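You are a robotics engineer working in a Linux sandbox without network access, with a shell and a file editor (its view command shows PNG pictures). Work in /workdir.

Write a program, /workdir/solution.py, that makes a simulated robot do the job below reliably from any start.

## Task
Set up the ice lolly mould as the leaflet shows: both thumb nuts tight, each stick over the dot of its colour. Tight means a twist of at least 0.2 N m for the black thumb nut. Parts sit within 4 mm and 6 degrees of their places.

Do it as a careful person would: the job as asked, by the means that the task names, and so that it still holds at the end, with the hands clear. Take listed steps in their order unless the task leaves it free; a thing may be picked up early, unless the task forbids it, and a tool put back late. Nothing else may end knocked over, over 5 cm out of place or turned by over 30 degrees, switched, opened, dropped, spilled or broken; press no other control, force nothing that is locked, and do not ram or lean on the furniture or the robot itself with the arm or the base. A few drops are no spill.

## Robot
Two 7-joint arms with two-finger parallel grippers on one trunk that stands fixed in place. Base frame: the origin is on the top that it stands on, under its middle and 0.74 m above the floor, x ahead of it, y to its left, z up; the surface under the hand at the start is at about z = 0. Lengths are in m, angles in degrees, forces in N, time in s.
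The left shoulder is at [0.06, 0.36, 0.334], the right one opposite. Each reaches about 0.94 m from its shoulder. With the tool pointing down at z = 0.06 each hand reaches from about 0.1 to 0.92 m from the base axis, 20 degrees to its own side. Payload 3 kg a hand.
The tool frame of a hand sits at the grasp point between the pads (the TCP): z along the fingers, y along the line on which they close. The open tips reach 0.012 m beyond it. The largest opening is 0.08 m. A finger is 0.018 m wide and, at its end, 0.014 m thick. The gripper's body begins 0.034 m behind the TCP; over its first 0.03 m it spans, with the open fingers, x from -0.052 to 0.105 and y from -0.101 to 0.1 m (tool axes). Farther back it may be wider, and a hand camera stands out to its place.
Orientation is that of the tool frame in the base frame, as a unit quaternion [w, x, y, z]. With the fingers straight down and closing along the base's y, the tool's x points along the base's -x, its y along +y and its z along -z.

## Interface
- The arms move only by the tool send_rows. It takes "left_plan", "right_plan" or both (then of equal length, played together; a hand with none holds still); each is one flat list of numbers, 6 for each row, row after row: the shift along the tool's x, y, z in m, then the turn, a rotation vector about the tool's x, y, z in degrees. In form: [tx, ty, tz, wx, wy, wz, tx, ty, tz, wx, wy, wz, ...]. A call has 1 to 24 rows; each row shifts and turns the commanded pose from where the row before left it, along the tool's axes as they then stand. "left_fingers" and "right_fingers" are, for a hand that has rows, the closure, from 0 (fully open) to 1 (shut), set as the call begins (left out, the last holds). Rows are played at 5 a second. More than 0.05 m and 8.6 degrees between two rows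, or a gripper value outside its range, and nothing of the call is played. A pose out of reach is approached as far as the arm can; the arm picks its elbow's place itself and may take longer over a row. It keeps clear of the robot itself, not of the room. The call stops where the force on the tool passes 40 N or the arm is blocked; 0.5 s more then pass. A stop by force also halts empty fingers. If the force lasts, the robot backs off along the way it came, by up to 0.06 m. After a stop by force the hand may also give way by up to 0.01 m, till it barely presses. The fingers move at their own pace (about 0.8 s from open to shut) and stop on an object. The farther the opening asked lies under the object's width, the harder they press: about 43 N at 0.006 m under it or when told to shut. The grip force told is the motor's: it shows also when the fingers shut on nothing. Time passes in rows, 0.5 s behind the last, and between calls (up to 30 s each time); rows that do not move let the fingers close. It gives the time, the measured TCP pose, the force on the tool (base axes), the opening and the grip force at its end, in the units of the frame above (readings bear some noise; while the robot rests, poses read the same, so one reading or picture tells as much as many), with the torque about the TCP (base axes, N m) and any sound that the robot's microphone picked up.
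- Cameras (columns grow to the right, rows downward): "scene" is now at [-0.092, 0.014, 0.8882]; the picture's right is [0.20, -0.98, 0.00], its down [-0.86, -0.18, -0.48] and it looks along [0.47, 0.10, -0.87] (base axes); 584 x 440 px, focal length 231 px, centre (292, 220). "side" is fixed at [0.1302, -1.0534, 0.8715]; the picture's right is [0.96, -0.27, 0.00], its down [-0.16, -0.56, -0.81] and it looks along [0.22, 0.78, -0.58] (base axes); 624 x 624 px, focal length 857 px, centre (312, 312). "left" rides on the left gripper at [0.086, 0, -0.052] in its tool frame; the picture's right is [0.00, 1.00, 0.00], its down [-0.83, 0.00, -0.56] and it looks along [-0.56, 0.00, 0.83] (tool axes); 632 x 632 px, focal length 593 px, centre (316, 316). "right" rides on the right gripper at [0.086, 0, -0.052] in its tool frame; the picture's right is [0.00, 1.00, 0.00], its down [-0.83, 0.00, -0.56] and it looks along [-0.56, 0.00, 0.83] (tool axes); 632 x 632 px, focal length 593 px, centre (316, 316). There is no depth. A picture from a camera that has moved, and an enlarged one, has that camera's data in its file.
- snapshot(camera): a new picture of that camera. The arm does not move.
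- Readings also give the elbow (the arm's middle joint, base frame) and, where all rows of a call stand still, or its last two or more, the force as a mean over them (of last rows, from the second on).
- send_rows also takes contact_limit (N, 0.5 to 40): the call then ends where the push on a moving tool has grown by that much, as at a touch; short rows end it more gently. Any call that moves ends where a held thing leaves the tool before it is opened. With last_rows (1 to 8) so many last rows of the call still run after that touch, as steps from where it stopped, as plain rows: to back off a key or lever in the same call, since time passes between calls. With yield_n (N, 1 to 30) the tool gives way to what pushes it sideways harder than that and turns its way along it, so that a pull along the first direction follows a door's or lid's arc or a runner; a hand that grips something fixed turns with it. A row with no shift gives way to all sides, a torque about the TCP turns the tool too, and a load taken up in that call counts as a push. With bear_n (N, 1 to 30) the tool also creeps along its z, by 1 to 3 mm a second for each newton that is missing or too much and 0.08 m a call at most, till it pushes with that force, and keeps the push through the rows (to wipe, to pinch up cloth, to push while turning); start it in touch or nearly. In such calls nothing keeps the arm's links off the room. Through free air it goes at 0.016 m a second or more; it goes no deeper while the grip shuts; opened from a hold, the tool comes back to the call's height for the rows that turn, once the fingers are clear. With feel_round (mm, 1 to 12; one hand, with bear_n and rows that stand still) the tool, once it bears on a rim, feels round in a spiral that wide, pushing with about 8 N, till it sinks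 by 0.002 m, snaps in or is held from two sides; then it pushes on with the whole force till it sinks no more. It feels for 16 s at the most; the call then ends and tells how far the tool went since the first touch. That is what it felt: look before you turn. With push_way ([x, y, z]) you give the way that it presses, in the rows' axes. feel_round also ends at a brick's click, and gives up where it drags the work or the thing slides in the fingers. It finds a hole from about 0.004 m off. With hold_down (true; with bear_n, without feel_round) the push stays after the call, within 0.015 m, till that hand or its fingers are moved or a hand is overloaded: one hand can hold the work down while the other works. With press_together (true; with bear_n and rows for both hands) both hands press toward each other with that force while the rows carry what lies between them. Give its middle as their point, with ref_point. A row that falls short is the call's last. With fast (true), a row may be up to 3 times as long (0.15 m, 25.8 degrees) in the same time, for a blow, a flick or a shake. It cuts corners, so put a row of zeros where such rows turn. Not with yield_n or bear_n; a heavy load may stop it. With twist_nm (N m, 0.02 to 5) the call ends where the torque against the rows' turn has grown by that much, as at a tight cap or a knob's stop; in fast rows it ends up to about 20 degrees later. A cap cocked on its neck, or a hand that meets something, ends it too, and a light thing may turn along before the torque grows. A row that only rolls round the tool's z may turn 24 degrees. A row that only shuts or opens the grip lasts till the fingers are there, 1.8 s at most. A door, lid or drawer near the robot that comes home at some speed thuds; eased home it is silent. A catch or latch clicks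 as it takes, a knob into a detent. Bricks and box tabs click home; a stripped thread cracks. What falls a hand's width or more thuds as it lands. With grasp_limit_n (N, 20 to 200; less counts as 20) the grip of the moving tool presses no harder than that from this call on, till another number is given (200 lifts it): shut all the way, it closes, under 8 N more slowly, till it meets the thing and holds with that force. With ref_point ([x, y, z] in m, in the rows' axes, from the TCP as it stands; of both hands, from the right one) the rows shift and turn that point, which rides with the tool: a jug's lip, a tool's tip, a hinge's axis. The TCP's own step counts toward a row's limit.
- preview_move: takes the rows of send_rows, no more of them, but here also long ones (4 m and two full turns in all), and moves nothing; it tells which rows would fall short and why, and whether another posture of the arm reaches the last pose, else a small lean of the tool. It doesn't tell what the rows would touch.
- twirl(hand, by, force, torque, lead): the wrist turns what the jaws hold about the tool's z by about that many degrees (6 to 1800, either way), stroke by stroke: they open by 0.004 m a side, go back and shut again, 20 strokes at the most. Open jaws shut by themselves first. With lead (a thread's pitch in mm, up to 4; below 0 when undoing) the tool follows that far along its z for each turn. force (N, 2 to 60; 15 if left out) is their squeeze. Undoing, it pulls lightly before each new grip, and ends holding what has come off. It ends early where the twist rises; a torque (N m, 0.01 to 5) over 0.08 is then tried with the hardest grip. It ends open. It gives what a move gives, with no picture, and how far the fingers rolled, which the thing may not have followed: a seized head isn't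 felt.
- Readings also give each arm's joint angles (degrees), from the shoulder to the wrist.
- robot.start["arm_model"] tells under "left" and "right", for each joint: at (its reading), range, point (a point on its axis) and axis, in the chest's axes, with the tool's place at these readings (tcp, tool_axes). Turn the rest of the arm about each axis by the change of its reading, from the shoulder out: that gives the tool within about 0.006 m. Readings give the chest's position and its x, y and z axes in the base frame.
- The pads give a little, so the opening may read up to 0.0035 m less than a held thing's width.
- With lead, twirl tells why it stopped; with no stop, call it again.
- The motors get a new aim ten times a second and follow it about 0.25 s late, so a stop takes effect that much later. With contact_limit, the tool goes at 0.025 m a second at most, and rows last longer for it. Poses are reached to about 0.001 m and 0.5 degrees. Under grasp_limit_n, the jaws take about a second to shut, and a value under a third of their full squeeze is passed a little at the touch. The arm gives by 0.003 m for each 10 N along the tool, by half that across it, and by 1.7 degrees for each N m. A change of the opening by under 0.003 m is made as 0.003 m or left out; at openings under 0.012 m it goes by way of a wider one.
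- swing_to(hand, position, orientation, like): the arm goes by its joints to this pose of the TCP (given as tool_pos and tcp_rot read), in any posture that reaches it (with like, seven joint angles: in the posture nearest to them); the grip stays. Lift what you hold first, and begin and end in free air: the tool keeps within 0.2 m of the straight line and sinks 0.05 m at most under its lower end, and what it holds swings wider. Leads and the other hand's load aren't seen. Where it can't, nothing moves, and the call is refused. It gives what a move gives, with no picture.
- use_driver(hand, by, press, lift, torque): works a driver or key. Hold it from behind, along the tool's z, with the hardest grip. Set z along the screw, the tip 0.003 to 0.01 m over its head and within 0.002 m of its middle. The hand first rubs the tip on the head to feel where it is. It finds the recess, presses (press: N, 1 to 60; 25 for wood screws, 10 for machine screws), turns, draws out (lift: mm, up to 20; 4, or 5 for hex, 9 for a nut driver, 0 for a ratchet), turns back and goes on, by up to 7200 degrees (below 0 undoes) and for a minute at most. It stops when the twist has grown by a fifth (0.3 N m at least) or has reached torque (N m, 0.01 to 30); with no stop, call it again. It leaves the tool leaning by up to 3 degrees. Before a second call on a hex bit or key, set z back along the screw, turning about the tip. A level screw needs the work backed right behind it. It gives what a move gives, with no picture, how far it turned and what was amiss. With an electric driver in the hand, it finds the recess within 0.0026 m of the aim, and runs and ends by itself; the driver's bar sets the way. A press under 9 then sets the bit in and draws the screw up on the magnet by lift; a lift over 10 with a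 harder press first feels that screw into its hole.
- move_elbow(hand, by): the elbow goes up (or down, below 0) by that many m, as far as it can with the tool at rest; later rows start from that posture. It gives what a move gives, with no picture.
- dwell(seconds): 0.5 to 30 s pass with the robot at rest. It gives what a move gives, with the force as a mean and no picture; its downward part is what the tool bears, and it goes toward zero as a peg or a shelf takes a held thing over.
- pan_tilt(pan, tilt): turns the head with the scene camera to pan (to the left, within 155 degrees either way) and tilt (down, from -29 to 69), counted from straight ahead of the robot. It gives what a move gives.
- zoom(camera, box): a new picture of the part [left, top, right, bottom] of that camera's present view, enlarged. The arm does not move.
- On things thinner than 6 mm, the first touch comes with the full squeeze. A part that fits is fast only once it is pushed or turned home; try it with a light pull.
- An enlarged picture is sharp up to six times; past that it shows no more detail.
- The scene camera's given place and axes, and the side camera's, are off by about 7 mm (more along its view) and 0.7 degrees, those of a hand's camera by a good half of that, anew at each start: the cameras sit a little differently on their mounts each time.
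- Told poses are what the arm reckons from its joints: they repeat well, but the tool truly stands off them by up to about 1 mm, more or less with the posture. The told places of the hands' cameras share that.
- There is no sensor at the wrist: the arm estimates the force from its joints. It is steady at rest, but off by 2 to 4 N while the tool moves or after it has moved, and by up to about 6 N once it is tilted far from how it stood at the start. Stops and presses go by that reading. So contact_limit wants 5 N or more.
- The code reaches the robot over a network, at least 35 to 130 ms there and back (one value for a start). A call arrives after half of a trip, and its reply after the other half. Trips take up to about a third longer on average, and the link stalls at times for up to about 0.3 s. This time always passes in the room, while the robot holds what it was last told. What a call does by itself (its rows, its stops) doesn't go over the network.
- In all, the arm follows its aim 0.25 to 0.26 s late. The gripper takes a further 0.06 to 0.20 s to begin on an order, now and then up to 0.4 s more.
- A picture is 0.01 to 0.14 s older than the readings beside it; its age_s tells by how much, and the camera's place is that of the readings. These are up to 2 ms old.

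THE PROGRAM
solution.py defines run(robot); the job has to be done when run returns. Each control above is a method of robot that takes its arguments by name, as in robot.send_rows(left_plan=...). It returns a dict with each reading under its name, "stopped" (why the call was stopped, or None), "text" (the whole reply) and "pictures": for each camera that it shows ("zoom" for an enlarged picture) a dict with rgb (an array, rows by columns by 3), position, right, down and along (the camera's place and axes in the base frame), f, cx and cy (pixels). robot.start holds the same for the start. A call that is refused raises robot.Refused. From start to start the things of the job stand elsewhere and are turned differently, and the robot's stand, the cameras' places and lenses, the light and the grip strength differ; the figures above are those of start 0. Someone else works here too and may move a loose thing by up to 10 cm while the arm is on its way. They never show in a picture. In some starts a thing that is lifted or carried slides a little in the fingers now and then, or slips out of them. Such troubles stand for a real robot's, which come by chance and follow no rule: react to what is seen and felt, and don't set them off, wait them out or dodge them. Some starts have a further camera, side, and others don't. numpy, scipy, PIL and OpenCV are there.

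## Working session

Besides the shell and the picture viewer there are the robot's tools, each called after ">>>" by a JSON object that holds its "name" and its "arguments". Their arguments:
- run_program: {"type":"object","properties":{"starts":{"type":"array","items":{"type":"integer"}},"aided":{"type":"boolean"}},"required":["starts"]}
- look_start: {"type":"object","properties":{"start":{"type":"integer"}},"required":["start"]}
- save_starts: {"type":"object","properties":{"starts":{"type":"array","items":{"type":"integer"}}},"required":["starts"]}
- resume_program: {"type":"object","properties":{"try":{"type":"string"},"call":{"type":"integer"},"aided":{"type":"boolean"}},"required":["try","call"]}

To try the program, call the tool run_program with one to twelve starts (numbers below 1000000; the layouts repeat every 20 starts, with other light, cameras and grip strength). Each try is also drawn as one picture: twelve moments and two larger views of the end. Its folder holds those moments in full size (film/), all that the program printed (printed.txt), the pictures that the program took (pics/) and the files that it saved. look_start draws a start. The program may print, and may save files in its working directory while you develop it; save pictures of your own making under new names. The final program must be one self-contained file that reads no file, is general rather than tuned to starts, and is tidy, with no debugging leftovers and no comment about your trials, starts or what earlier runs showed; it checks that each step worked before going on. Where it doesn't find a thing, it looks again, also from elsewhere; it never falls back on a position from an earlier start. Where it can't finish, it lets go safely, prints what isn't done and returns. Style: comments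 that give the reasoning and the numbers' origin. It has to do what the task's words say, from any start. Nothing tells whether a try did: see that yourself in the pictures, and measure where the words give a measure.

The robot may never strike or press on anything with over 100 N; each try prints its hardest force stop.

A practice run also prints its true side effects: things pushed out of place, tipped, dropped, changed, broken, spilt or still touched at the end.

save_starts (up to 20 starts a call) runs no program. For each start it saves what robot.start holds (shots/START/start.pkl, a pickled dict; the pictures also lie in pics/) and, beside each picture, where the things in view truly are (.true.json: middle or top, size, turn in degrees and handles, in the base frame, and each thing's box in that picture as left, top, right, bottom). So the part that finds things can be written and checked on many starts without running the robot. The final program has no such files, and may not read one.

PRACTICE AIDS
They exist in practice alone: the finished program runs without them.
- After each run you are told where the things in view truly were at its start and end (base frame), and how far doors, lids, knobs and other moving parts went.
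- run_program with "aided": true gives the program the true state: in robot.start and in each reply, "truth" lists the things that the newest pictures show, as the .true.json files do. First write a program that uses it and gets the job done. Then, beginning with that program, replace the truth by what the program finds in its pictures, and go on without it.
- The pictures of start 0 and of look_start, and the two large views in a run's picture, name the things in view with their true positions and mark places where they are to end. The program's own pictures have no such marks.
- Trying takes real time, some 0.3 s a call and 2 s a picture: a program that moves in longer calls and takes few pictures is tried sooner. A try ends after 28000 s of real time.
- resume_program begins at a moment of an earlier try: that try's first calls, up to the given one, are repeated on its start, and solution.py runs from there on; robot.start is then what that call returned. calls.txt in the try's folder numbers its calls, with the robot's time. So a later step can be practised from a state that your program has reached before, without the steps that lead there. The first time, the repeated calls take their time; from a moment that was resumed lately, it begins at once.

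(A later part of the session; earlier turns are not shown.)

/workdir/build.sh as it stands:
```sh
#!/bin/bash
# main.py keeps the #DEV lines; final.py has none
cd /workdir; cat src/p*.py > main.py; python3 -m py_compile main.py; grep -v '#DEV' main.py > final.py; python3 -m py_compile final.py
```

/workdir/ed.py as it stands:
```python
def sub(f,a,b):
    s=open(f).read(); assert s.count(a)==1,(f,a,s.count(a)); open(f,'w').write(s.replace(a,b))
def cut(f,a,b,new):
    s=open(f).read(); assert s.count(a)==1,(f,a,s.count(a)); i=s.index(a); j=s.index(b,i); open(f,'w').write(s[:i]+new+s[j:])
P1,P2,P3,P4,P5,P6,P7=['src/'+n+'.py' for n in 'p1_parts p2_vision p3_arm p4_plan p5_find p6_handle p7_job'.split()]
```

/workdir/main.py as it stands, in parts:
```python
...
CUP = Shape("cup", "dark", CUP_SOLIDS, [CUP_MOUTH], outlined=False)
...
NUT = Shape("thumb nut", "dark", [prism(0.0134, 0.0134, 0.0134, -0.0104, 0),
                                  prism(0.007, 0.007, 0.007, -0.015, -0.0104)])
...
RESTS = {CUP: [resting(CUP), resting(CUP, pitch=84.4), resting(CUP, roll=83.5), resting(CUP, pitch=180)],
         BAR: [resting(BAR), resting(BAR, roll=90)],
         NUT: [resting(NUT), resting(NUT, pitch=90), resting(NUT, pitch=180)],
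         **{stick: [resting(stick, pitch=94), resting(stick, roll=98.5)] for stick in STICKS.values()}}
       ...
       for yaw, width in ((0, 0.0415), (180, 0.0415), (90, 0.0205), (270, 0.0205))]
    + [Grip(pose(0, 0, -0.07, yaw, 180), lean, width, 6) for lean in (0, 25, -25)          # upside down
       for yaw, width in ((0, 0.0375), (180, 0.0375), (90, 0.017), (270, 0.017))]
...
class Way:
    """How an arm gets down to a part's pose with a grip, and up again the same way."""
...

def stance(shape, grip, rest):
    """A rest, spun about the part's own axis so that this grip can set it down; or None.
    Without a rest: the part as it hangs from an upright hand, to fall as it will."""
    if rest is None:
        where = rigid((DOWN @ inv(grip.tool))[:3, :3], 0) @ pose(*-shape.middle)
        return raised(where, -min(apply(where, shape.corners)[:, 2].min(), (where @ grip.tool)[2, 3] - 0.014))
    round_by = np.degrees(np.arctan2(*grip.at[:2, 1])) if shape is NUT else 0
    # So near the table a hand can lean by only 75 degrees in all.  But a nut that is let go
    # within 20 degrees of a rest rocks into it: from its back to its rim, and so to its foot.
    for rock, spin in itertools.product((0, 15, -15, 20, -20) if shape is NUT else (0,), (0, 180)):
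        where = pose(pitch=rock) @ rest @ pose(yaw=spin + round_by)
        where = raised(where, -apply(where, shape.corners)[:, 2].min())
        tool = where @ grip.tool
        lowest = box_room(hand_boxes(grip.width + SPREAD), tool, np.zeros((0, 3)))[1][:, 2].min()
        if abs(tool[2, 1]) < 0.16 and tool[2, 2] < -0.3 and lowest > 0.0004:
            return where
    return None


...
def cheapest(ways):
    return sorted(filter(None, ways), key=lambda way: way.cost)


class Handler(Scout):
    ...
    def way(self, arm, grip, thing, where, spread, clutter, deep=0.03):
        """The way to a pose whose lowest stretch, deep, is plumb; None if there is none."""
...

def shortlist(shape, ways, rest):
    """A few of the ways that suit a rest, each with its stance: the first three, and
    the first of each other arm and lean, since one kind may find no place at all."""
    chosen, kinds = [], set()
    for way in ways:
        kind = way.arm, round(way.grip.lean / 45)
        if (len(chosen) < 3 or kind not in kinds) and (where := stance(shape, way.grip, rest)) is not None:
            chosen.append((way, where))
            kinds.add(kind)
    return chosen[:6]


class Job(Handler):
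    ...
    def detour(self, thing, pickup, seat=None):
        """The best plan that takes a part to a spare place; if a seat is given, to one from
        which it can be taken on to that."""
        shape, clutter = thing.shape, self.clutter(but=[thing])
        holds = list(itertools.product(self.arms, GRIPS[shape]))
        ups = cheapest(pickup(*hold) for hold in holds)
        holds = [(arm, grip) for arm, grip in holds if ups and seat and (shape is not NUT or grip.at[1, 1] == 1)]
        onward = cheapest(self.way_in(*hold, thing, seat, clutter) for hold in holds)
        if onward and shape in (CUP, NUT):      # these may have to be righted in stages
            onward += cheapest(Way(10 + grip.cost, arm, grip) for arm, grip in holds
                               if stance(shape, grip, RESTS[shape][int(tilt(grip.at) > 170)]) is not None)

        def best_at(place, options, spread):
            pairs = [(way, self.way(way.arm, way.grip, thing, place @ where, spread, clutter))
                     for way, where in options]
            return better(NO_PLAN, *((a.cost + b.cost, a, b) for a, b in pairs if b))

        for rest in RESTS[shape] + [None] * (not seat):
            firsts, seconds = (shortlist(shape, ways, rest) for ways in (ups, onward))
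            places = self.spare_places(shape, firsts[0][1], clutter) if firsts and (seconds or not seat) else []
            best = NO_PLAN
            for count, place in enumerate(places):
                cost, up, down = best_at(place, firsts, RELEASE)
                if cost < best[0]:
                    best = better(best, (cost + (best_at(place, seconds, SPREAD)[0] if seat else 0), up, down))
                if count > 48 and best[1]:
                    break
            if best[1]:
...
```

```bash
cd /workdir && export OMP_NUM_THREADS=1; cat > e2.py <<'E'
from ed import *
sub(P6,"def stance(shape, grip, rest):\n    \"\"\"A rest, spun about the part's own axis so that this grip can set it down; or None.","def stance(shape, grip, rest, taking=False):\n    \"\"\"A rest, spun about the part's own axis so that this grip can set it down or take it; or None.")
sub(P6,"if shape is NUT else (0,), (0, 180)):","if shape is NUT and not taking else (0,), (0, 180)):")
sub(P6,"for lean in (0, 25, -25)          # upside down","for lean in (0, 25, -25, 45, -45)     # upside down")
sub(P7,"def shortlist(shape, ways, rest):","def shortlist(shape, ways, rest, taking=False):")
sub(P7,"        if (len(chosen) < 3 or kind not in kinds) and (where := stance(shape, way.grip, rest)) is not None:\n","        where = stance(shape, way.grip, rest, taking) if len(chosen) < 3 or kind not in kinds else None\n        if where is not None:\n")
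cut(P7,"        if onward and shape in (CUP, NUT):      # these may","\n        def best_at","")
sub(P7,'''        for rest in RESTS[shape] + [None] * (not seat):
            firsts, seconds = (shortlist(shape, ways, rest) for ways in (ups, onward))
''','''        for k, rest in enumerate(RESTS[shape] + [None] * (not seat)):
            # A cup or nut may have to be righted in stages, from rest to handier rest.
            stages = [Way(10 + grip.cost, arm, grip) for arm, grip in holds if onward and shape in (CUP, NUT)
                      and any(stance(shape, grip, handier) is not None for handier in RESTS[shape][:k])]
            firsts, seconds = shortlist(shape, ups, rest), shortlist(shape, onward + cheapest(stages), rest, True)
''')
E
python3 e2.py && ./build.sh; (timeout 500 python3 sim.py nut = 36 37 38 32 35 0 1 2 3 4 5 6 7 8 > a.txt &) ; timeout 500 python3 sim.py cup = 7 20 72 73 74 75 76| cut -c1-200; sleep 10; cut -c1-150 a.txt; cat sol_drop.py
```

```text
cup 7 OK   r3 [218  43] seatl0 aside:cup3 aside:cup2 aside:cup0 seatl0 11s
cup 20 OK   r3 [198  68] seatr0 seatr0 seatl0 seatr-10 seatl10 aside:cup2 aside:cup0 seatr0 14s
cup 72 OK   r1 [293 433] seatr0 seatr0 seatl0 seatl0 seatl20 aside:cup1 aside:cup0 seatr0 16s
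cup 73 OK   r2 [227 542] seatr0 seatl20 seatr10 aside:cup0 seatl0 aside:cup1 aside:cup0 seatr0 10s
cup 74 OK   r1 [297  46] seatl40 aside:cup1 aside:cup0 seatl0 6s
cup 75 OK   r1 [ 427 -169] seatl0 seatr0 aside:cup1 aside:cup0 seatl0 6s
cup 76 OK   r1 [ 208 -161] seatl0 aside:cup0 seatl0 4s
nut 36 OK   r2 [ 252 -389] seatr20 aside:nut2 aside:nut1 seatl-45 14s
nut 37 OK   r2 [170   8] seatr20 aside:nut1 seatl-50 4s
nut 38 OK   r2 [ 299 -288] seatl0 aside:nut1 seatr-40 8s
nut 32 OK   r2 [223 159] aside:nut1 seatr-40 9s
nut 35 OK   r1 [ 273 -461] seatl25 park aside:stick0 park sweep[ 169 -521] seatr-45 44s
# practice harness: lets chosen parts fall on the way, to exercise the recovery
import sys,traceback,os
os.environ['OMP_NUM_THREADS']='1'
sys.path.insert(0,'/workdir')
import main,dev,numpy as np,re
PLAN={100:'cns',101:'nsc',102:'csn',104:'bn',106:'ssn',107:'ccn',109:'nss'}
def run(robot):
    m=re.search(r'start(\d+)',os.getcwd()); start=int(m[1]) if m else None
    rng=np.random.default_rng(int(1e6*abs(robot.start['left_tool_pos'][0]+robot.start['right_tool_pos'][2]))+int(np.asarray(robot.start['pictures']['scene']['rgb']).sum())%1000)
    robot=dev.Proxy(robot); todo=list(PLAN.get(start,'')) if start is not None else list(rng.choice(list('cns'),2,False))
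    dev.log('CWD',os.getcwd(),todo)
    insert=main.Job.insert
    def drop(self,seat,way):
        arm=way.arm; k=arm.held.shape.name.split()[-1][0]
        left=sum(main.COUNTS[s]-len(self.seated(s)) for s in main.COUNTS if s.name.split()[-1][0]==k)
        if k in todo and rng.uniform()<todo.count(k)/left:
            todo.remove(k); route=self.route(arm,way.joints,[])
            if route:
                q=arm.joints+rng.uniform(.15,.9)*(route[0]-arm.joints)
                try: arm.swing(q)
                except main.Refusal: pass
                dev.log('INJECT',k,dev.fmt(arm.tool)); print('INJECT',k)
                arm.fingers(arm.gap+.012); arm.fingers(0)
        insert(self,seat,way)
    main.Job.insert=drop
    try: main.run(robot)
    except Exception: dev.log('CRASH',traceback.format_exc()); print(traceback.format_exc()[-400:])
```

```bash
cd /workdir && export OMP_NUM_THREADS=1; sleep 45; tail -n +6 a.txt | cut -c1-120; pkill -f sim.py; sed -i "s/^PLAN=.*/PLAN={107:'ccn',109:'nss',111:'cns',112:'sns',113:'ccs',114:'nnc',115:'bsn',116:'css',117:'nsc',118:'cns'}/" sol_drop.py; cp sol_drop.py solution.py; rm -rf src_030; cp -r src src_030; df -h . | tail -1
```

```text
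nut 0 OK   r2 [ 288 -196] aside:nut1 seatl-45 4s
nut 1 OK   r0 [ 265 -470] seatr50 1s
nut 2 OK   r2 [323  27] aside:nut2 aside:nut1 seatr-40 13s
nut 3 OK   r1 [ 260 -264] seatl0 aside:nut1 seatl-45 5s
nut 4 OK   r0 [  83 -229] park seatl-10 1s
nut 5 OK   r2 [178  42] seatr0 park sweep[246  60] park sweep[211  40] aside:nut2 aside:nut1 seatl-45 22s
/dev/vda        252G   15G   67G  18% /
```

>>> {"name": "run_program", "arguments": {"starts": [83,43,107,109,111,112,113,114,115,116,117,118], "aided": true}}

```text
start 83: the program ran to its end; ended at 1565 s after 826 calls; force stops 0; side effects: none; picture: runs/030_start83/film.png
truly, at the start (base frame, m): lolly mould frame middle [0.22, 0.016, 0.056], turned 16.0 degrees; lolly mould cup middle [0.33, 0.531, 0.041], turned 74.0 degrees; lolly stick middle [0.335, -0.237, 0.055], turned -84.0 degrees; lolly mould cup middle [0.285, 0.33, 0.045], turned -90.0 degrees; lolly stick middle [0.408, -0.169, 0.055], turned -84.0 degrees; lolly mould cup middle [0.438, -0.046, 0.041], turned -154.0 degrees; lolly stick middle [0.341, -0.296, 0.055], turned -84.0 degrees; lolly mould cup middle [0.224, 0.158, 0.041], turned -101.0 degrees; lolly stick middle [0.415, -0.228, 0.055], turned -84.0 degrees; lolly mould cup middle [0.405, 0.33, 0.045], turned -90.0 degrees; lolly stick middle [0.421, -0.288, 0.055], turned -84.0 degrees; lolly mould cup middle [0.458, 0.023, 0.041], turned -110.0 degrees; lolly stick middle [0.329, -0.177, 0.055], turned -84.0 degrees; stick guide bar middle [0.328, -0.361, 0.034], turned 6.0 degrees; black thumb nut middle [0.226, -0.201, 0.028], turned -84.0 degrees; black thumb nut middle [0.234, -0.28, 0.028], turned -84.0 degrees
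truly, at the end (base frame, m): lolly mould frame middle [0.22, 0.016, 0.056], turned 17.0 degrees; lolly mould cup middle [0.134, -0.01, 0.05], turned 16.0 degrees; lolly stick middle [0.236, 0.021, 0.09], turned 17.0 degrees; lolly mould cup middle [0.203, 0.011, 0.05], turned 18.0 degrees; lolly stick middle [0.305, 0.042, 0.09], turned -163.0 degrees; lolly mould cup middle [0.271, 0.031, 0.05], turned 17.0 degrees; lolly stick middle [0.27, 0.032, 0.09], turned -163.0 degrees; lolly mould cup middle [0.168, 0.0, 0.05], turned 17.0 degrees; lolly stick middle [0.133, -0.01, 0.09], turned 17.0 degrees; lolly mould cup middle [0.306, 0.042, 0.05], turned -163.0 degrees; lolly stick middle [0.202, 0.01, 0.09], turned 17.0 degrees; lolly mould cup middle [0.237, 0.021, 0.05], turned 17.0 degrees; lolly stick middle [0.167, 0.0, 0.09], turned 17.0 degrees; stick guide bar middle [0.219, 0.016, 0.095], turned -163.0 degrees; black thumb nut middle [0.099, -0.02, 0.107], turned 68.0 degrees; black thumb nut middle [0.34, 0.053, 0.107], turned 71.0 degrees
Trouble: the guide bar slipped out of the fingers.
The mould is set up, and both nuts are tight.

start 43: the program ran to its end; ended at 1485 s after 774 calls; force stops 0; side effects: none; picture: runs/030_start43/film.png
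truly, at the start (base frame, m): lolly mould frame middle [0.22, 0.016, 0.056], turned 16.0 degrees; lolly mould cup middle [0.33, 0.531, 0.041], turned 74.0 degrees; lolly stick middle [0.335, -0.237, 0.055], turned -84.0 degrees; lolly mould cup middle [0.285, 0.33, 0.045], turned -90.0 degrees; lolly stick middle [0.408, -0.169, 0.055], turned -84.0 degrees; lolly mould cup middle [0.438, -0.046, 0.041], turned -154.0 degrees; lolly stick middle [0.341, -0.296, 0.055], turned -84.0 degrees; lolly mould cup middle [0.224, 0.158, 0.041], turned -101.0 degrees; lolly stick middle [0.415, -0.228, 0.055], turned -84.0 degrees; lolly mould cup middle [0.405, 0.33, 0.045], turned -90.0 degrees; lolly stick middle [0.421, -0.288, 0.055], turned -84.0 degrees; lolly mould cup middle [0.458, 0.023, 0.041], turned -110.0 degrees; lolly stick middle [0.329, -0.177, 0.055], turned -84.0 degrees; stick guide bar middle [0.328, -0.361, 0.034], turned 6.0 degrees; black thumb nut middle [0.226, -0.201, 0.028], turned -84.0 degrees; black thumb nut middle [0.234, -0.28, 0.028], turned -84.0 degrees
truly, at the end (base frame, m): lolly mould frame middle [0.22, 0.017, 0.056], turned 16.0 degrees; lolly mould cup middle [0.134, -0.008, 0.05], turned 16.0 degrees; lolly stick middle [0.133, -0.008, 0.09], turned -164.0 degrees; lolly mould cup middle [0.203, 0.012, 0.05], turned 16.0 degrees; lolly stick middle [0.168, 0.002, 0.09], turned 16.0 degrees; lolly mould cup middle [0.271, 0.032, 0.05], turned 16.0 degrees; lolly stick middle [0.272, 0.032, 0.09], turned -164.0 degrees; lolly mould cup middle [0.237, 0.022, 0.05], turned -163.0 degrees; lolly stick middle [0.238, 0.022, 0.09], turned 16.0 degrees; lolly mould cup middle [0.168, 0.002, 0.05], turned 16.0 degrees; lolly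 stick middle [0.202, 0.012, 0.09], turned 16.0 degrees; lolly mould cup middle [0.306, 0.041, 0.05], turned 16.0 degrees; lolly stick middle [0.306, 0.042, 0.09], turned -164.0 degrees; stick guide bar middle [0.22, 0.017, 0.095], turned -164.0 degrees; black thumb nut middle [0.099, -0.018, 0.107], turned 69.0 degrees; black thumb nut middle [0.341, 0.052, 0.107], turned 6.0 degrees
The mould is set up, and both nuts are tight.

start 107: the program ran to its end; ended at 2806 s after 1340 calls; force stops 0; side effects: none; picture: runs/030_start107/film.png
truly, at the start (base frame, m): lolly mould frame middle [0.297, 0.0, 0.056], turned -93.0 degrees; lolly mould cup middle [0.15, 0.147, 0.041], turned -176.0 degrees; lolly stick middle [0.37, -0.268, 0.055], turned -89.0 degrees; lolly mould cup middle [0.16, 0.046, 0.041], turned -25.0 degrees; lolly stick middle [0.449, -0.207, 0.055], turned -89.0 degrees; lolly mould cup middle [0.472, 0.004, 0.041], turned -3.0 degrees; lolly stick middle [0.371, -0.328, 0.055], turned -89.0 degrees; lolly mould cup middle [0.468, 0.522, 0.041], turned 36.0 degrees; lolly stick middle [0.45, -0.267, 0.055], turned -89.0 degrees; lolly mould cup middle [0.509, 0.289, 0.041], turned -169.0 degrees; lolly stick middle [0.451, -0.327, 0.055], turned -89.0 degrees; lolly mould cup middle [0.441, -0.072, 0.041], turned 7.0 degrees; lolly stick middle [0.369, -0.208, 0.055], turned -89.0 degrees; stick guide bar middle [0.352, -0.391, 0.034], turned 1.0 degrees; black thumb nut middle [0.265, -0.222, 0.028], turned -89.0 degrees; black thumb nut middle [0.266, -0.302, 0.028], turned -89.0 degrees
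truly, at the end (base frame, m): lolly mould frame middle [0.295, -0.001, 0.056], turned -94.0 degrees; lolly mould cup middle [0.29, -0.055, 0.05], turned 86.0 degrees; lolly stick middle [0.37, -0.268, 0.055], turned -89.0 degrees; lolly mould cup middle [0.302, 0.089, 0.05], turned 86.0 degrees; lolly stick middle [0.45, -0.208, 0.055], turned -89.0 degrees; lolly mould cup middle [0.288, -0.09, 0.05], turned -94.0 degrees; lolly stick middle [0.371, -0.328, 0.055], turned -89.0 degrees; lolly mould cup middle [0.298, 0.053, 0.05], turned -94.0 degrees; lolly stick middle [0.45, -0.268, 0.055], turned -89.0 degrees; lolly mould cup middle [0.293, -0.019, 0.05], turned 86.0 degrees; lolly stick middle [0.451, -0.328, 0.055], turned -89.0 degrees; lolly mould cup middle [0.296, 0.017, 0.05], turned -95.0 degrees; lolly stick middle [0.151, 0.27, 0.006], turned 90.0 degrees; stick guide bar middle [0.295, -0.001, 0.095], turned 86.0 degrees; black thumb nut middle [0.319, -0.046, 0.013], turned -80.0 degrees; black thumb nut middle [0.285, -0.126, 0.107], turned -99.0 degrees
INJECT c
Trouble: the cup slipped out of the fingers.
Trouble: the cup is not where it was.
INJECT c
Trouble: the cup slipped out of the fingers.
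Trouble: no loose cup was found.
INJECT n
Trouble: the thumb nut slipped out of the fingers.
Trouble: no loose thumb nut was found.
Trouble: no loose thumb nut was found.
Trouble: no loose thumb nut was found.
Trouble: no loose thumb nut was found.
Trouble: no loose thumb nut was found.
Trouble: no loose thumb nut was found.
Trouble: no loose thumb nut was found.
Trouble: no loose thumb nut was found.
3, :3]).as_quat(), 1).tolist())
  File "/workdir/main.py", line 788, in call
    reply = getattr(self.robot, control)(**arguments)
  File "/workdir/dev.py", line 22, in g
    if float(r.get('time') or 0)-float(s.start['time'])>LIMIT: raise RuntimeError('dev time limit')
                                                               ^^^^^^^^^^^^^^^^^^^^^^^^^^^^^^^^^^^^
RuntimeError: dev time limit

start 109: the program ran to its end; ended at 1324 s after 630 calls; force stops 0; side effects: none; picture: runs/030_start109/film.png
truly, at the start (base frame, m): lolly mould frame middle [0.268, -0.126, 0.056], turned -179.0 degrees; lolly mould cup middle [0.168, 0.021, 0.041], turned -75.0 degrees; lolly stick middle [0.346, -0.405, 0.055], turned -106.0 degrees; lolly mould cup middle [0.398, -0.001, 0.041], turned 162.0 degrees; lolly stick middle [0.44, -0.37, 0.055], turned -106.0 degrees; lolly mould cup middle [0.182, 0.206, 0.041], turned 3.0 degrees; lolly stick middle [0.329, -0.462, 0.055], turned -106.0 degrees; lolly mould cup middle [0.537, 0.409, 0.041], turned -3.0 degrees; lolly stick middle [0.423, -0.427, 0.055], turned -106.0 degrees; lolly mould cup middle [0.272, 0.02, 0.041], turned 89.0 degrees; lolly stick middle [0.406, -0.485, 0.055], turned -106.0 degrees; lolly mould cup middle [0.469, -0.05, 0.041], turned -5.0 degrees; lolly stick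 middle [0.363, -0.347, 0.055], turned -106.0 degrees; stick guide bar middle [0.293, -0.517, 0.034], turned -16.0 degrees; black thumb nut middle [0.259, -0.33, 0.028], turned -106.0 degrees; black thumb nut middle [0.236, -0.407, 0.028], turned -106.0 degrees
truly, at the end (base frame, m): lolly mould frame middle [0.269, -0.126, 0.056], turned -179.0 degrees; lolly mould cup middle [0.179, -0.128, 0.05], turned 1.0 degrees; lolly stick middle [0.346, -0.405, 0.055], turned -106.0 degrees; lolly mould cup middle [0.286, -0.125, 0.05], turned 1.0 degrees; lolly stick middle [0.44, -0.37, 0.055], turned -106.0 degrees; lolly mould cup middle [0.323, -0.125, 0.05], turned 1.0 degrees; lolly stick middle [0.329, -0.463, 0.055], turned -106.0 degrees; lolly mould cup middle [0.214, -0.127, 0.05], turned -178.0 degrees; lolly stick middle [0.423, -0.427, 0.055], turned -106.0 degrees; lolly mould cup middle [0.359, -0.124, 0.05], turned -179.0 degrees; lolly stick middle [0.406, -0.485, 0.055], turned -106.0 degrees; lolly mould cup middle [0.25, -0.126, 0.05], turned 1.0 degrees; lolly stick middle [0.363, -0.347, 0.055], turned -106.0 degrees; stick guide bar middle [0.269, -0.126, 0.095], turned 1.0 degrees; black thumb nut middle [0.105, -0.277, 0.008], turned -129.0 degrees; black thumb nut middle [0.395, -0.123, 0.107], turned 146.0 degrees
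INJECT n
Trouble: the thumb nut slipped out of the fingers.
Trouble: no hand gets at the thumb nut.
Trouble: no hand gets at the thumb nut.
Trouble: no hand gets at the thumb nut.
Trouble: no hand gets at the thumb nut.
Trouble: no hand gets at the thumb nut.
Trouble: no hand gets at the thumb nut.
Trouble: no hand gets at the thumb nut.
Trouble: no hand gets at the thumb nut.
Trouble: no hand gets at the thumb nut.
Trouble: no hand gets at the thumb nut.
Not done: a thumb nut is not in its place; a pink stick is not in its place; a pink stick is not in its place; a yellow stick is not in its place; a yellow stick is not in its place; a green stick is not in its place; a green stick is not in its place.

start 111: the program ran to its end; ended at 2323 s after 1328 calls; force stops 0; side effects: none; picture: runs/030_start111/film.png
truly, at the start (base frame, m): lolly mould frame middle [0.262, -0.105, 0.056], turned -149.0 degrees; lolly mould cup middle [0.094, 0.103, 0.041], turned 73.0 degrees; lolly stick middle [0.345, -0.382, 0.055], turned -85.0 degrees; lolly mould cup middle [0.146, 0.222, 0.041], turned -40.0 degrees; lolly stick middle [0.419, -0.315, 0.055], turned -85.0 degrees; lolly mould cup middle [0.377, 0.065, 0.041], turned 177.0 degrees; lolly stick middle [0.35, -0.441, 0.055], turned -85.0 degrees; lolly mould cup middle [0.548, 0.319, 0.041], turned 20.0 degrees; lolly stick middle [0.425, -0.375, 0.055], turned -85.0 degrees; lolly mould cup middle [0.237, 0.44, 0.041], turned -58.0 degrees; lolly stick middle [0.43, -0.435, 0.055], turned -85.0 degrees; lolly mould cup middle [0.382, 0.423, 0.041], turned 158.0 degrees; lolly stick middle [0.34, -0.322, 0.055], turned -85.0 degrees; stick guide bar middle [0.335, -0.506, 0.034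], turned 5.0 degrees; black thumb nut middle [0.236, -0.344, 0.028], turned -85.0 degrees; black thumb nut middle [0.243, -0.423, 0.028], turned -85.0 degrees
truly, at the end (base frame, m): lolly mould frame middle [0.261, -0.104, 0.056], turned -149.0 degrees; lolly mould cup middle [0.308, -0.076, 0.05], turned -149.0 degrees; lolly stick middle [0.246, -0.114, 0.09], turned 30.0 degrees; lolly mould cup middle [0.276, -0.095, 0.05], turned 31.0 degrees; lolly stick middle [0.308, -0.076, 0.09], turned 31.0 degrees; lolly mould cup middle [0.339, -0.058, 0.05], turned -149.0 degrees; lolly stick middle [0.215, -0.132, 0.09], turned 30.0 degrees; lolly mould cup middle [0.246, -0.114, 0.05], turned 30.0 degrees; lolly stick middle [0.339, -0.059, 0.09], turned 31.0 degrees; lolly mould cup middle [0.215, -0.132, 0.05], turned 31.0 degrees; lolly stick middle [0.277, -0.096, 0.09], turned 31.0 degrees; lolly mould cup middle [0.184, -0.15, 0.05], turned 31.0 degrees; lolly stick middle [0.184, -0.15, 0.09], turned -149.0 degrees; stick guide bar middle [0.261, -0.105, 0.095], turned 31.0 degrees; black thumb nut middle [0.153, -0.168, 0.107], turned -86.0 degrees; black thumb nut middle [0.37, -0.04, 0.107], turned 175.0 degrees
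INJECT c
Trouble: the cup slipped out of the fingers.
Trouble: the cup slipped out of the fingers.
Trouble: the right arm fell short: None.
Trouble: the right arm fell short: None.
Trouble: the fingers met something on the way to the cup.
Trouble: the fingers met something on the way to the cup.
Trouble: the guide bar slipped out of the fingers.
Trouble: the thumb nut has slid in the fingers.
Trouble: the yellow stick slipped out of the fingers.
INJECT s
Trouble: the green stick slipped out of the fingers.
The mould is set up, and both nuts are tight.

start 112: the program ran to its end; ended at 1338 s after 694 calls; force stops 0; side effects: none; picture: runs/030_start112/film.png
truly, at the start (base frame, m): lolly mould frame middle [0.347, 0.206, 0.056], turned -90.0 degrees; lolly mould cup middle [0.181, 0.43, 0.041], turned 171.0 degrees; lolly stick middle [0.284, -0.088, 0.055], turned -98.0 degrees; lolly mould cup middle [0.285, 0.53, 0.045], turned -90.0 degrees; lolly stick middle [0.371, -0.039, 0.055], turned -98.0 degrees; lolly mould cup middle [0.225, 0.198, 0.041], turned -171.0 degrees; lolly stick middle [0.275, -0.147, 0.055], turned -98.0 degrees; lolly mould cup middle [0.15, 0.696, 0.041], turned -93.0 degrees; lolly stick middle [0.363, -0.099, 0.055], turned -98.0 degrees; lolly mould cup middle [0.35, 0.734, 0.041], turned -82.0 degrees; lolly stick middle [0.354, -0.158, 0.055], turned -98.0 degrees; lolly mould cup middle [0.457, 0.085, 0.041], turned 139.0 degrees; lolly stick middle [0.292, -0.028, 0.055], turned -98.0 degrees; stick guide bar middle [0.247, -0.206, 0.034], turned -8.0 degrees; black thumb nut middle [0.186, -0.026, 0.028], turned -98.0 degrees; black thumb nut middle [0.175, -0.105, 0.028], turned -98.0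 degrees
truly, at the end (base frame, m): lolly mould frame middle [0.346, 0.207, 0.056], turned -90.0 degrees; lolly mould cup middle [0.347, 0.261, 0.05], turned 90.0 degrees; lolly stick middle [0.284, -0.088, 0.055], turned -98.0 degrees; lolly mould cup middle [0.346, 0.188, 0.05], turned 90.0 degrees; lolly stick middle [0.371, -0.04, 0.055], turned -98.0 degrees; lolly mould cup middle [0.347, 0.225, 0.05], turned -90.0 degrees; lolly stick middle [0.275, -0.147, 0.055], turned -98.0 degrees; lolly mould cup middle [0.346, 0.116, 0.05], turned 89.0 degrees; lolly stick middle [0.363, -0.099, 0.055], turned -98.0 degrees; lolly mould cup middle [0.346, 0.153, 0.05], turned 90.0 degrees; lolly stick middle [0.354, -0.158, 0.055], turned -98.0 degrees; lolly mould cup middle [0.347, 0.297, 0.05], turned 89.0 degrees; lolly stick middle [0.54, -0.14, 0.014], turned 180.0 degrees; stick guide bar middle [0.347, 0.206, 0.095], turned 89.0 degrees; black thumb nut middle [0.296, 0.119, 0.008], turned 42.0 degrees; black thumb nut middle [0.345, 0.081, 0.107], turned 159.0 degrees
INJECT n
Trouble: the thumb nut slipped out of the fingers.
Trouble: no hand gets at the thumb nut.
Trouble: no hand gets at the thumb nut.
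Trouble: no hand gets at the thumb nut.
Trouble: no hand gets at the thumb nut.
Trouble: no hand gets at the thumb nut.
Trouble: no hand gets at the thumb nut.
Trouble: no hand gets at the thumb nut.
Trouble: no hand gets at the thumb nut.
Trouble: no hand gets at the thumb nut.
Not done: a thumb nut is not in its place; a pink stick is not in its place; a pink stick is not in its place; a yellow stick is not in its place; a yellow stick is not in its place; a green stick is not in its place; a green stick is not in its place.

start 113: the program ran to its end; ended at 2034 s after 1184 calls; force stops 0; side effects: none; picture: runs/030_start113/film.png
truly, at the start (base frame, m): lolly mould frame middle [0.352, -0.016, 0.056], turned -169.0 degrees; lolly mould cup middle [0.302, 0.404, 0.045], turned -89.0 degrees; lolly stick middle [0.371, -0.28, 0.055], turned -100.0 degrees; lolly mould cup middle [0.159, 0.115, 0.041], turned -3.0 degrees; lolly stick middle [0.46, -0.234, 0.055], turned -100.0 degrees; lolly mould cup middle [0.191, 0.284, 0.041], turned -105.0 degrees; lolly stick middle [0.361, -0.339, 0.055], turned -100.0 degrees; lolly mould cup middle [0.342, 0.529, 0.041], turned -97.0 degrees; lolly stick middle [0.45, -0.293, 0.055], turned -100.0 degrees; lolly mould cup middle [0.583, 0.4, 0.041], turned 111.0 degrees; lolly stick middle [0.44, -0.353, 0.055], turned -100.0 degrees; lolly mould cup middle [0.223, 0.129, 0.041], turned 43.0 degrees; lolly stick middle [0.381, -0.221, 0.055], turned -100.0 degrees; stick guide bar middle [0.331, -0.398, 0.034], turned -10.0 degrees; black thumb nut middle [0.275, -0.216, 0.028], turned -100.0 degrees; black thumb nut middle [0.262, -0.295, 0.028], turned -100.0 degrees
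truly, at the end (base frame, m): lolly mould frame middle [0.352, -0.017, 0.056], turned -170.0 degrees; lolly mould cup middle [0.44, -0.001, 0.05], turned -170.0 degrees; lolly stick middle [0.334, -0.02, 0.09], turned -170.0 degrees; lolly mould cup middle [0.299, -0.026, 0.05], turned 10.0 degrees; lolly stick middle [0.405, -0.007, 0.09], turned 10.0 degrees; lolly mould cup middle [0.333, -0.02, 0.05], turned -169.0 degrees; lolly stick middle [0.298, -0.026, 0.09], turned -170.0 degrees; lolly mould cup middle [0.404, -0.007, 0.05], turned -170.0 degrees; lolly stick middle [0.439, -0.001, 0.09], turned 10.0 degrees; lolly mould cup middle [0.369, -0.014, 0.05], turned -170.0 degrees; lolly stick middle [0.369, -0.014, 0.09], turned 10.0 degrees; lolly mould cup middle [0.263, -0.033, 0.05], turned 10.0 degrees; lolly stick middle [0.263, -0.032, 0.09], turned -170.0 degrees; stick guide bar middle [0.351, -0.017, 0.095], turned -170.0 degrees; black thumb nut middle [0.476, 0.005, 0.107], turned 170.0 degrees; black thumb nut middle [0.228, -0.039, 0.107], turned 169.0 degrees
INJECT c
Trouble: the cup slipped out of the fingers.
INJECT c
Trouble: the cup slipped out of the fingers.
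Trouble: the fingers met something on the way to the cup.
Trouble: the fingers met something on the way to the cup.
Trouble: the fingers met something on the way to the cup.
Trouble: the fingers met something on the way to the cup.
INJECT s
Trouble: the green stick slipped out of the fingers.
Trouble: the right arm fell short: None.
The mould is set up, and both nuts are tight.

start 114: the program ran to its end; ended at 2002 s after 1158 calls; force stops 0; side effects: none; picture: runs/030_start114/film.png
truly, at the start (base frame, m): lolly mould frame middle [0.342, -0.119, 0.056], turned 175.0 degrees; lolly mould cup middle [0.28, 0.047, 0.041], turned -125.0 degrees; lolly stick middle [0.358, -0.375, 0.055], turned -111.0 degrees; lolly mould cup middle [0.381, 0.389, 0.041], turned 27.0 degrees; lolly stick middle [0.454, -0.348, 0.055], turned -111.0 degrees; lolly mould cup middle [0.205, -0.016, 0.041], turned 93.0 degrees; lolly stick middle [0.336, -0.431, 0.055], turned -111.0 degrees; lolly mould cup middle [0.405, 0.31, 0.045], turned -90.0 degrees; lolly stick middle [0.433, -0.404, 0.055], turned -111.0 degrees; lolly mould cup middle [0.236, 0.398, 0.041], turned 69.0 degrees; lolly stick middle [0.411, -0.46, 0.055], turned -111.0 degrees; lolly mould cup middle [0.442, 0.036, 0.041], turned 127.0 degrees; lolly stick middle [0.38, -0.319, 0.055], turned -111.0 degrees; stick guide bar middle [0.295, -0.483, 0.034], turned -21.0 degrees; black thumb nut middle [0.277, -0.293, 0.028], turned -111.0 degrees; black thumb nut middle [0.248, -0.368, 0.028], turned -111.0 degrees
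truly, at the end (base frame, m): lolly mould frame middle [0.341, -0.118, 0.056], turned 175.0 degrees; lolly mould cup middle [0.43, -0.125, 0.05], turned 175.0 degrees; lolly stick middle [0.323, -0.116, 0.09], turned 175.0 degrees; lolly mould cup middle [0.358, -0.119, 0.05], turned -5.0 degrees; lolly stick middle [0.394, -0.123, 0.09], turned 174.0 degrees; lolly mould cup middle [0.251, -0.11, 0.05], turned 175.0 degrees; lolly stick middle [0.286, -0.113, 0.09], turned -5.0 degrees; lolly mould cup middle [0.323, -0.116, 0.05], turned 175.0 degrees; lolly stick middle [0.43, -0.127, 0.09], turned -5.0 degrees; lolly mould cup middle [0.288, -0.113, 0.05], turned -5.0 degrees; lolly stick middle [0.358, -0.12, 0.09], turned -5.0 degrees; lolly mould cup middle [0.394, -0.123, 0.05], turned -5.0 degrees; lolly stick middle [0.25, -0.11, 0.09], turned 175.0 degrees; stick guide bar middle [0.34, -0.118, 0.095], turned -5.0 degrees; black thumb nut middle [0.215, -0.106, 0.107], turned 148.0 degrees; black thumb nut middle [0.466, -0.129, 0.107], turned -44.0 degrees
INJECT c
Trouble: the cup slipped out of the fingers.
Trouble: the right arm has no clear way.
INJECT n
Trouble: the thumb nut slipped out of the fingers.
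Trouble: the thumb nut is not where it was.
The mould is set up, and both nuts are tight.

start 115: the program ran to its end; ended at 1321 s after 773 calls; force stops 0; side effects: none; picture: runs/030_start115/film.png
truly, at the start (base frame, m): lolly mould frame middle [0.325, -0.175, 0.056], turned -90.0 degrees; lolly mould cup middle [0.33, 0.312, 0.041], turned -59.0 degrees; lolly stick middle [0.352, -0.498, 0.055], turned -109.0 degrees; lolly mould cup middle [0.285, 0.13, 0.045], turned -90.0 degrees; lolly stick middle [0.447, -0.467, 0.055], turned -109.0 degrees; lolly mould cup middle [0.445, -0.175, 0.041], turned 59.0 degrees; lolly stick middle [0.332, -0.555, 0.055], turned -109.0 degrees; lolly mould cup middle [0.405, 0.21, 0.045], turned -90.0 degrees; lolly stick middle [0.427, -0.524, 0.055], turned -109.0 degrees; lolly mould cup middle [0.13, -0.077, 0.041], turned 9.0 degrees; lolly stick middle [0.408, -0.581, 0.055], turned -109.0 degrees; lolly mould cup middle [0.159, -0.218, 0.041], turned -81.0 degrees; lolly stick middle [0.371, -0.442, 0.055], turned -109.0 degrees; stick guide bar middle [0.293, -0.608, 0.034], turned -19.0 degrees; black thumb nut middle [0.267, -0.42, 0.028], turned -109.0 degrees; black thumb nut middle [0.242, -0.496, 0.028], turned -109.0 degrees
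truly, at the end (base frame, m): lolly mould frame middle [0.328, -0.176, 0.056], turned -89.0 degrees; lolly mould cup middle [0.327, -0.121, 0.05], turned -89.0 degrees; lolly stick middle [0.419, -0.071, 0.014], turned 1.0 degrees; lolly mould cup middle [0.327, -0.086, 0.05], turned -89.0 degrees; lolly stick middle [0.45, -0.469, 0.055], turned -109.0 degrees; lolly mould cup middle [0.328, -0.194, 0.05], turned -89.0 degrees; lolly stick middle [0.332, -0.556, 0.055], turned -109.0 degrees; lolly mould cup middle [0.327, -0.158, 0.05], turned -89.0 degrees; lolly stick middle [0.427, -0.524, 0.055], turned -109.0 degrees; lolly mould cup middle [0.329, -0.23, 0.05], turned -89.0 degrees; lolly stick middle [0.408, -0.581, 0.055], turned -109.0 degrees; lolly mould cup middle [0.329, -0.266, 0.05], turned -89.0 degrees; lolly stick middle [0.539, 0.13, 0.006], turned -90.0 degrees; stick guide bar middle [0.349, -0.45, 0.035], turned 6.0 degrees; black thumb nut middle [0.148, 0.1, 0.008], turned -21.0 degrees; black thumb nut middle [0.241, -0.498, 0.028], turned -109.0 degrees
INJECT b
Trouble: the guide bar slipped out of the fingers.
Trouble: the yellow stick is not where it was.
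Trouble: the left arm has no clear way.
Trouble: the right arm has no clear way.
Trouble: the left arm fell short: stopped in row 10 (left hand): the arm was blocked (forearm on something outside); the commanded pose is now the measured one.
Trouble: no hand gets at the guide bar.
Trouble: no hand gets at the guide bar.
Trouble: no hand gets at the guide bar.
Trouble: no hand gets at the guide bar.
Trouble: no hand gets at the guide bar.
Not done: a guide bar is not in its place; a thumb nut is not in its place; a thumb nut is not in its place; a pink stick is not in its place; a pink stick is not in its place; a yellow stick is not in its place; a yellow stick is not in its place; a green stick is not in its place; a green stick is not in its place.

start 116: the program ran to its end; ended at 2725 s after 1391 calls; force stops 0; side effects: none; picture: runs/030_start116/film.png
truly, at the start (base frame, m): lolly mould frame middle [0.365, -0.234, 0.056], turned -87.0 degrees; lolly mould cup middle [0.328, 0.297, 0.041], turned 128.0 degrees; lolly stick middle [0.286, -0.542, 0.055], turned -100.0 degrees; lolly mould cup middle [0.108, -0.102, 0.041], turned -159.0 degrees; lolly stick middle [0.376, -0.497, 0.055], turned -100.0 degrees; lolly mould cup middle [0.236, -0.124, 0.041], turned -8.0 degrees; lolly stick middle [0.275, -0.601, 0.055], turned -100.0 degrees; lolly mould cup middle [0.355, 0.16, 0.045], turned -90.0 degrees; lolly stick middle [0.365, -0.556, 0.055], turned -100.0 degrees; lolly mould cup middle [0.207, -0.193, 0.041], turned -82.0 degrees; lolly stick middle [0.354, -0.615, 0.055], turned -100.0 degrees; lolly mould cup middle [0.173, -0.116, 0.041], turned -10.0 degrees; lolly stick middle [0.297, -0.483, 0.055], turned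 -100.0 degrees; stick guide bar middle [0.245, -0.659, 0.034], turned -10.0 degrees; black thumb nut middle [0.191, -0.477, 0.028], turned -100.0 degrees; lolly leaflet middle [0.565, -0.195, 0.133], turned -92.0 degrees
truly, at the end (base frame, m): lolly mould frame middle [0.362, -0.234, 0.056], turned -88.0 degrees; lolly mould cup middle [0.358, -0.145, 0.05], turned 92.0 degrees; lolly stick middle [0.363, -0.252, 0.09], turned -88.0 degrees; lolly mould cup middle [0.365, -0.288, 0.05], turned 93.0 degrees; lolly stick middle [0.361, -0.181, 0.09], turned -88.0 degrees; lolly mould cup middle [0.36, -0.18, 0.05], turned 93.0 degrees; lolly stick middle [0.361, -0.216, 0.09], turned -87.0 degrees; lolly mould cup middle [0.362, -0.216, 0.05], turned -87.0 degrees; lolly stick middle [0.359, -0.145, 0.09], turned -87.0 degrees; lolly mould cup middle [0.363, -0.252, 0.05], turned -88.0 degrees; lolly stick middle [0.365, -0.289, 0.09], turned 92.0 degrees; lolly mould cup middle [0.367, -0.324, 0.05], turned 93.0 degrees; lolly stick middle [0.365, -0.324, 0.09], turned -88.0 degrees; stick guide bar middle [0.362, -0.234, 0.095], turned 92.0 degrees; black thumb nut middle [0.368, -0.36, 0.107], turned -58.0 degrees; black thumb nut middle [0.357, -0.108, 0.107], turned -37.0 degrees
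INJECT c
Trouble: the cup slipped out of the fingers.
Trouble: the cup is not where it was.
Trouble: no loose cup was found.
Trouble: no loose cup was found.
Trouble: the cup slipped out of the fingers.
INJECT s
Trouble: the yellow stick slipped out of the fingers.
Trouble: the yellow stick is not where it was.
Trouble: the yellow stick has turned in the fingers.
INJECT s
Trouble: the green stick slipped out of the fingers.
The mould is set up, and both nuts are tight.

start 117: the program ran to its end; ended at 868 s after 454 calls; force stops 0; side effects: none; picture: runs/030_start117/film.png
truly, at the start (base frame, m): lolly mould frame middle [0.31, 0.219, 0.056], turned 0.0 degrees; lolly mould cup middle [0.171, 0.469, 0.021], turned -179.0 degrees; lolly stick middle [0.287, -0.036, 0.055], turned -67.0 degrees; lolly mould cup middle [0.267, 0.718, 0.041], turned 66.0 degrees; lolly stick middle [0.337, 0.05, 0.055], turned -67.0 degrees; lolly mould cup middle [0.3, 0.485, 0.045], turned -90.0 degrees; lolly stick middle [0.31, -0.091, 0.055], turned -67.0 degrees; lolly mould cup middle [0.42, 0.645, 0.045], turned -90.0 degrees; lolly stick middle [0.36, -0.005, 0.055], turned -67.0 degrees; lolly mould cup middle [0.42, 0.565, 0.045], turned -90.0 degrees; lolly stick middle [0.384, -0.061, 0.055], turned -67.0 degrees; lolly mould cup middle [0.42, 0.485, 0.045], turned -90.0 degrees; lolly stick middle [0.263, 0.019, 0.055], turned -67.0 degrees; stick guide bar middle [0.316, -0.157, 0.034], turned 23.0 degrees; black thumb nut middle [0.172, -0.033, 0.028], turned -67.0 degrees; black thumb nut middle [0.202, -0.107, 0.028], turned -67.0 degrees
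truly, at the end (base frame, m): lolly mould frame middle [0.31, 0.219, 0.056], turned 0.0 degrees; lolly mould cup middle [0.22, 0.219, 0.05], turned 1.0 degrees; lolly stick middle [0.287, -0.036, 0.055], turned -67.0 degrees; lolly mould cup middle [0.462, 0.304, 0.017], turned -125.0 degrees; lolly stick middle [0.337, 0.05, 0.055], turned -67.0 degrees; lolly mould cup middle [0.293, 0.219, 0.05], turned -179.0 degrees; lolly stick middle [0.31, -0.091, 0.055], turned -67.0 degrees; lolly mould cup middle [0.329, 0.219, 0.05], turned -180.0 degrees; lolly stick middle [0.36, -0.005, 0.055], turned -67.0 degrees; lolly mould cup middle [0.4, 0.22, 0.05], turned -179.0 degrees; lolly stick middle [0.384, -0.061, 0.055], turned -67.0 degrees; lolly mould cup middle [0.364, 0.22, 0.05], turned -180.0 degrees; lolly stick middle [0.263, 0.019, 0.055], turned -67.0 degrees; stick guide bar middle [0.316, -0.157, 0.034], turned 23.0 degrees; black thumb nut middle [0.172, -0.033, 0.028], turned -67.0 degrees; black thumb nut middle [0.202, -0.107, 0.028], turned -67.0 degrees
INJECT c
Trouble: the cup slipped out of the fingers.
Trouble: no hand gets at the cup.
Trouble: no hand gets at the cup.
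Trouble: no hand gets at the cup.
Trouble: no hand gets at the cup.
Trouble: no hand gets at the cup.
Trouble: no hand gets at the cup.
Trouble: no hand gets at the cup.
Trouble: no hand gets at the cup.
Trouble: no hand gets at the cup.
Trouble: no hand gets at the cup.
Not done: a cup is not in its place; a guide bar is not in its place; a thumb nut is not in its place; a thumb nut is not in its place; a pink stick is not in its place; a pink stick is not in its place; a yellow stick is not in its place; a yellow stick is not in its place; a green stick is not in its place; a green stick is not in its place.

start 118: the program ran to its end; ended at 2242 s after 1182 calls; force stops 0; side effects: none; picture: runs/030_start118/film.png
truly, at the start (base frame, m): lolly mould frame middle [0.16, -0.134, 0.056], turned 3.0 degrees; lolly mould cup middle [0.411, -0.007, 0.041], turned -44.0 degrees; lolly stick middle [0.355, -0.364, 0.055], turned -89.0 degrees; lolly mould cup middle [0.204, 0.024, 0.041], turned 3.0 degrees; lolly stick middle [0.434, -0.302, 0.055], turned -89.0 degrees; lolly mould cup middle [0.113, 0.238, 0.041], turned 6.0 degrees; lolly stick middle [0.356, -0.424, 0.055], turned -89.0 degrees; lolly mould cup middle [0.426, 0.407, 0.041], turned -178.0 degrees; lolly stick middle [0.435, -0.362, 0.055], turned -89.0 degrees; lolly mould cup middle [0.328, -0.029, 0.041], turned -77.0 degrees; lolly stick middle [0.436, -0.422, 0.055], turned -89.0 degrees; lolly mould cup middle [0.43, -0.146, 0.041], turned 112.0 degrees; lolly stick middle [0.354, -0.304, 0.055], turned -89.0 degrees; stick guide bar middle [0.337, -0.487, 0.034], turned 1.0 degrees; black thumb nut middle [0.249, -0.319, 0.028], turned -89.0 degrees;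 black thumb nut middle [0.25, -0.399, 0.028], turned -89.0 degrees
truly, at the end (base frame, m): lolly mould frame middle [0.16, -0.134, 0.056], turned 3.0 degrees; lolly mould cup middle [0.106, -0.137, 0.05], turned 3.0 degrees; lolly stick middle [0.178, -0.132, 0.09], turned -177.0 degrees; lolly mould cup middle [0.213, -0.13, 0.05], turned 3.0 degrees; lolly stick middle [0.25, -0.129, 0.09], turned 3.0 degrees; lolly mould cup middle [0.143, -0.135, 0.05], turned 3.0 degrees; lolly stick middle [0.143, -0.135, 0.09], turned 3.0 degrees; lolly mould cup middle [0.25, -0.129, 0.05], turned -177.0 degrees; lolly stick middle [0.071, -0.139, 0.09], turned -177.0 degrees; lolly mould cup middle [0.071, -0.139, 0.05], turned 3.0 degrees; lolly stick middle [0.214, -0.131, 0.09], turned 3.0 degrees; lolly mould cup middle [0.178, -0.133, 0.05], turned 4.0 degrees; lolly stick middle [0.106, -0.136, 0.09], turned -177.0 degrees; stick guide bar middle [0.161, -0.134, 0.095], turned -177.0 degrees; black thumb nut middle [0.286, -0.126, 0.107], turned -16.0 degrees; black thumb nut middle [0.034, -0.141, 0.107], turned 78.0 degrees
INJECT c
Trouble: the cup slipped out of the fingers.
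INJECT n
Trouble: the thumb nut slipped out of the fingers.
INJECT s
Trouble: the yellow stick slipped out of the fingers.
Trouble: the yellow stick is not where it was.
The mould is set up, and both nuts are tight.
```

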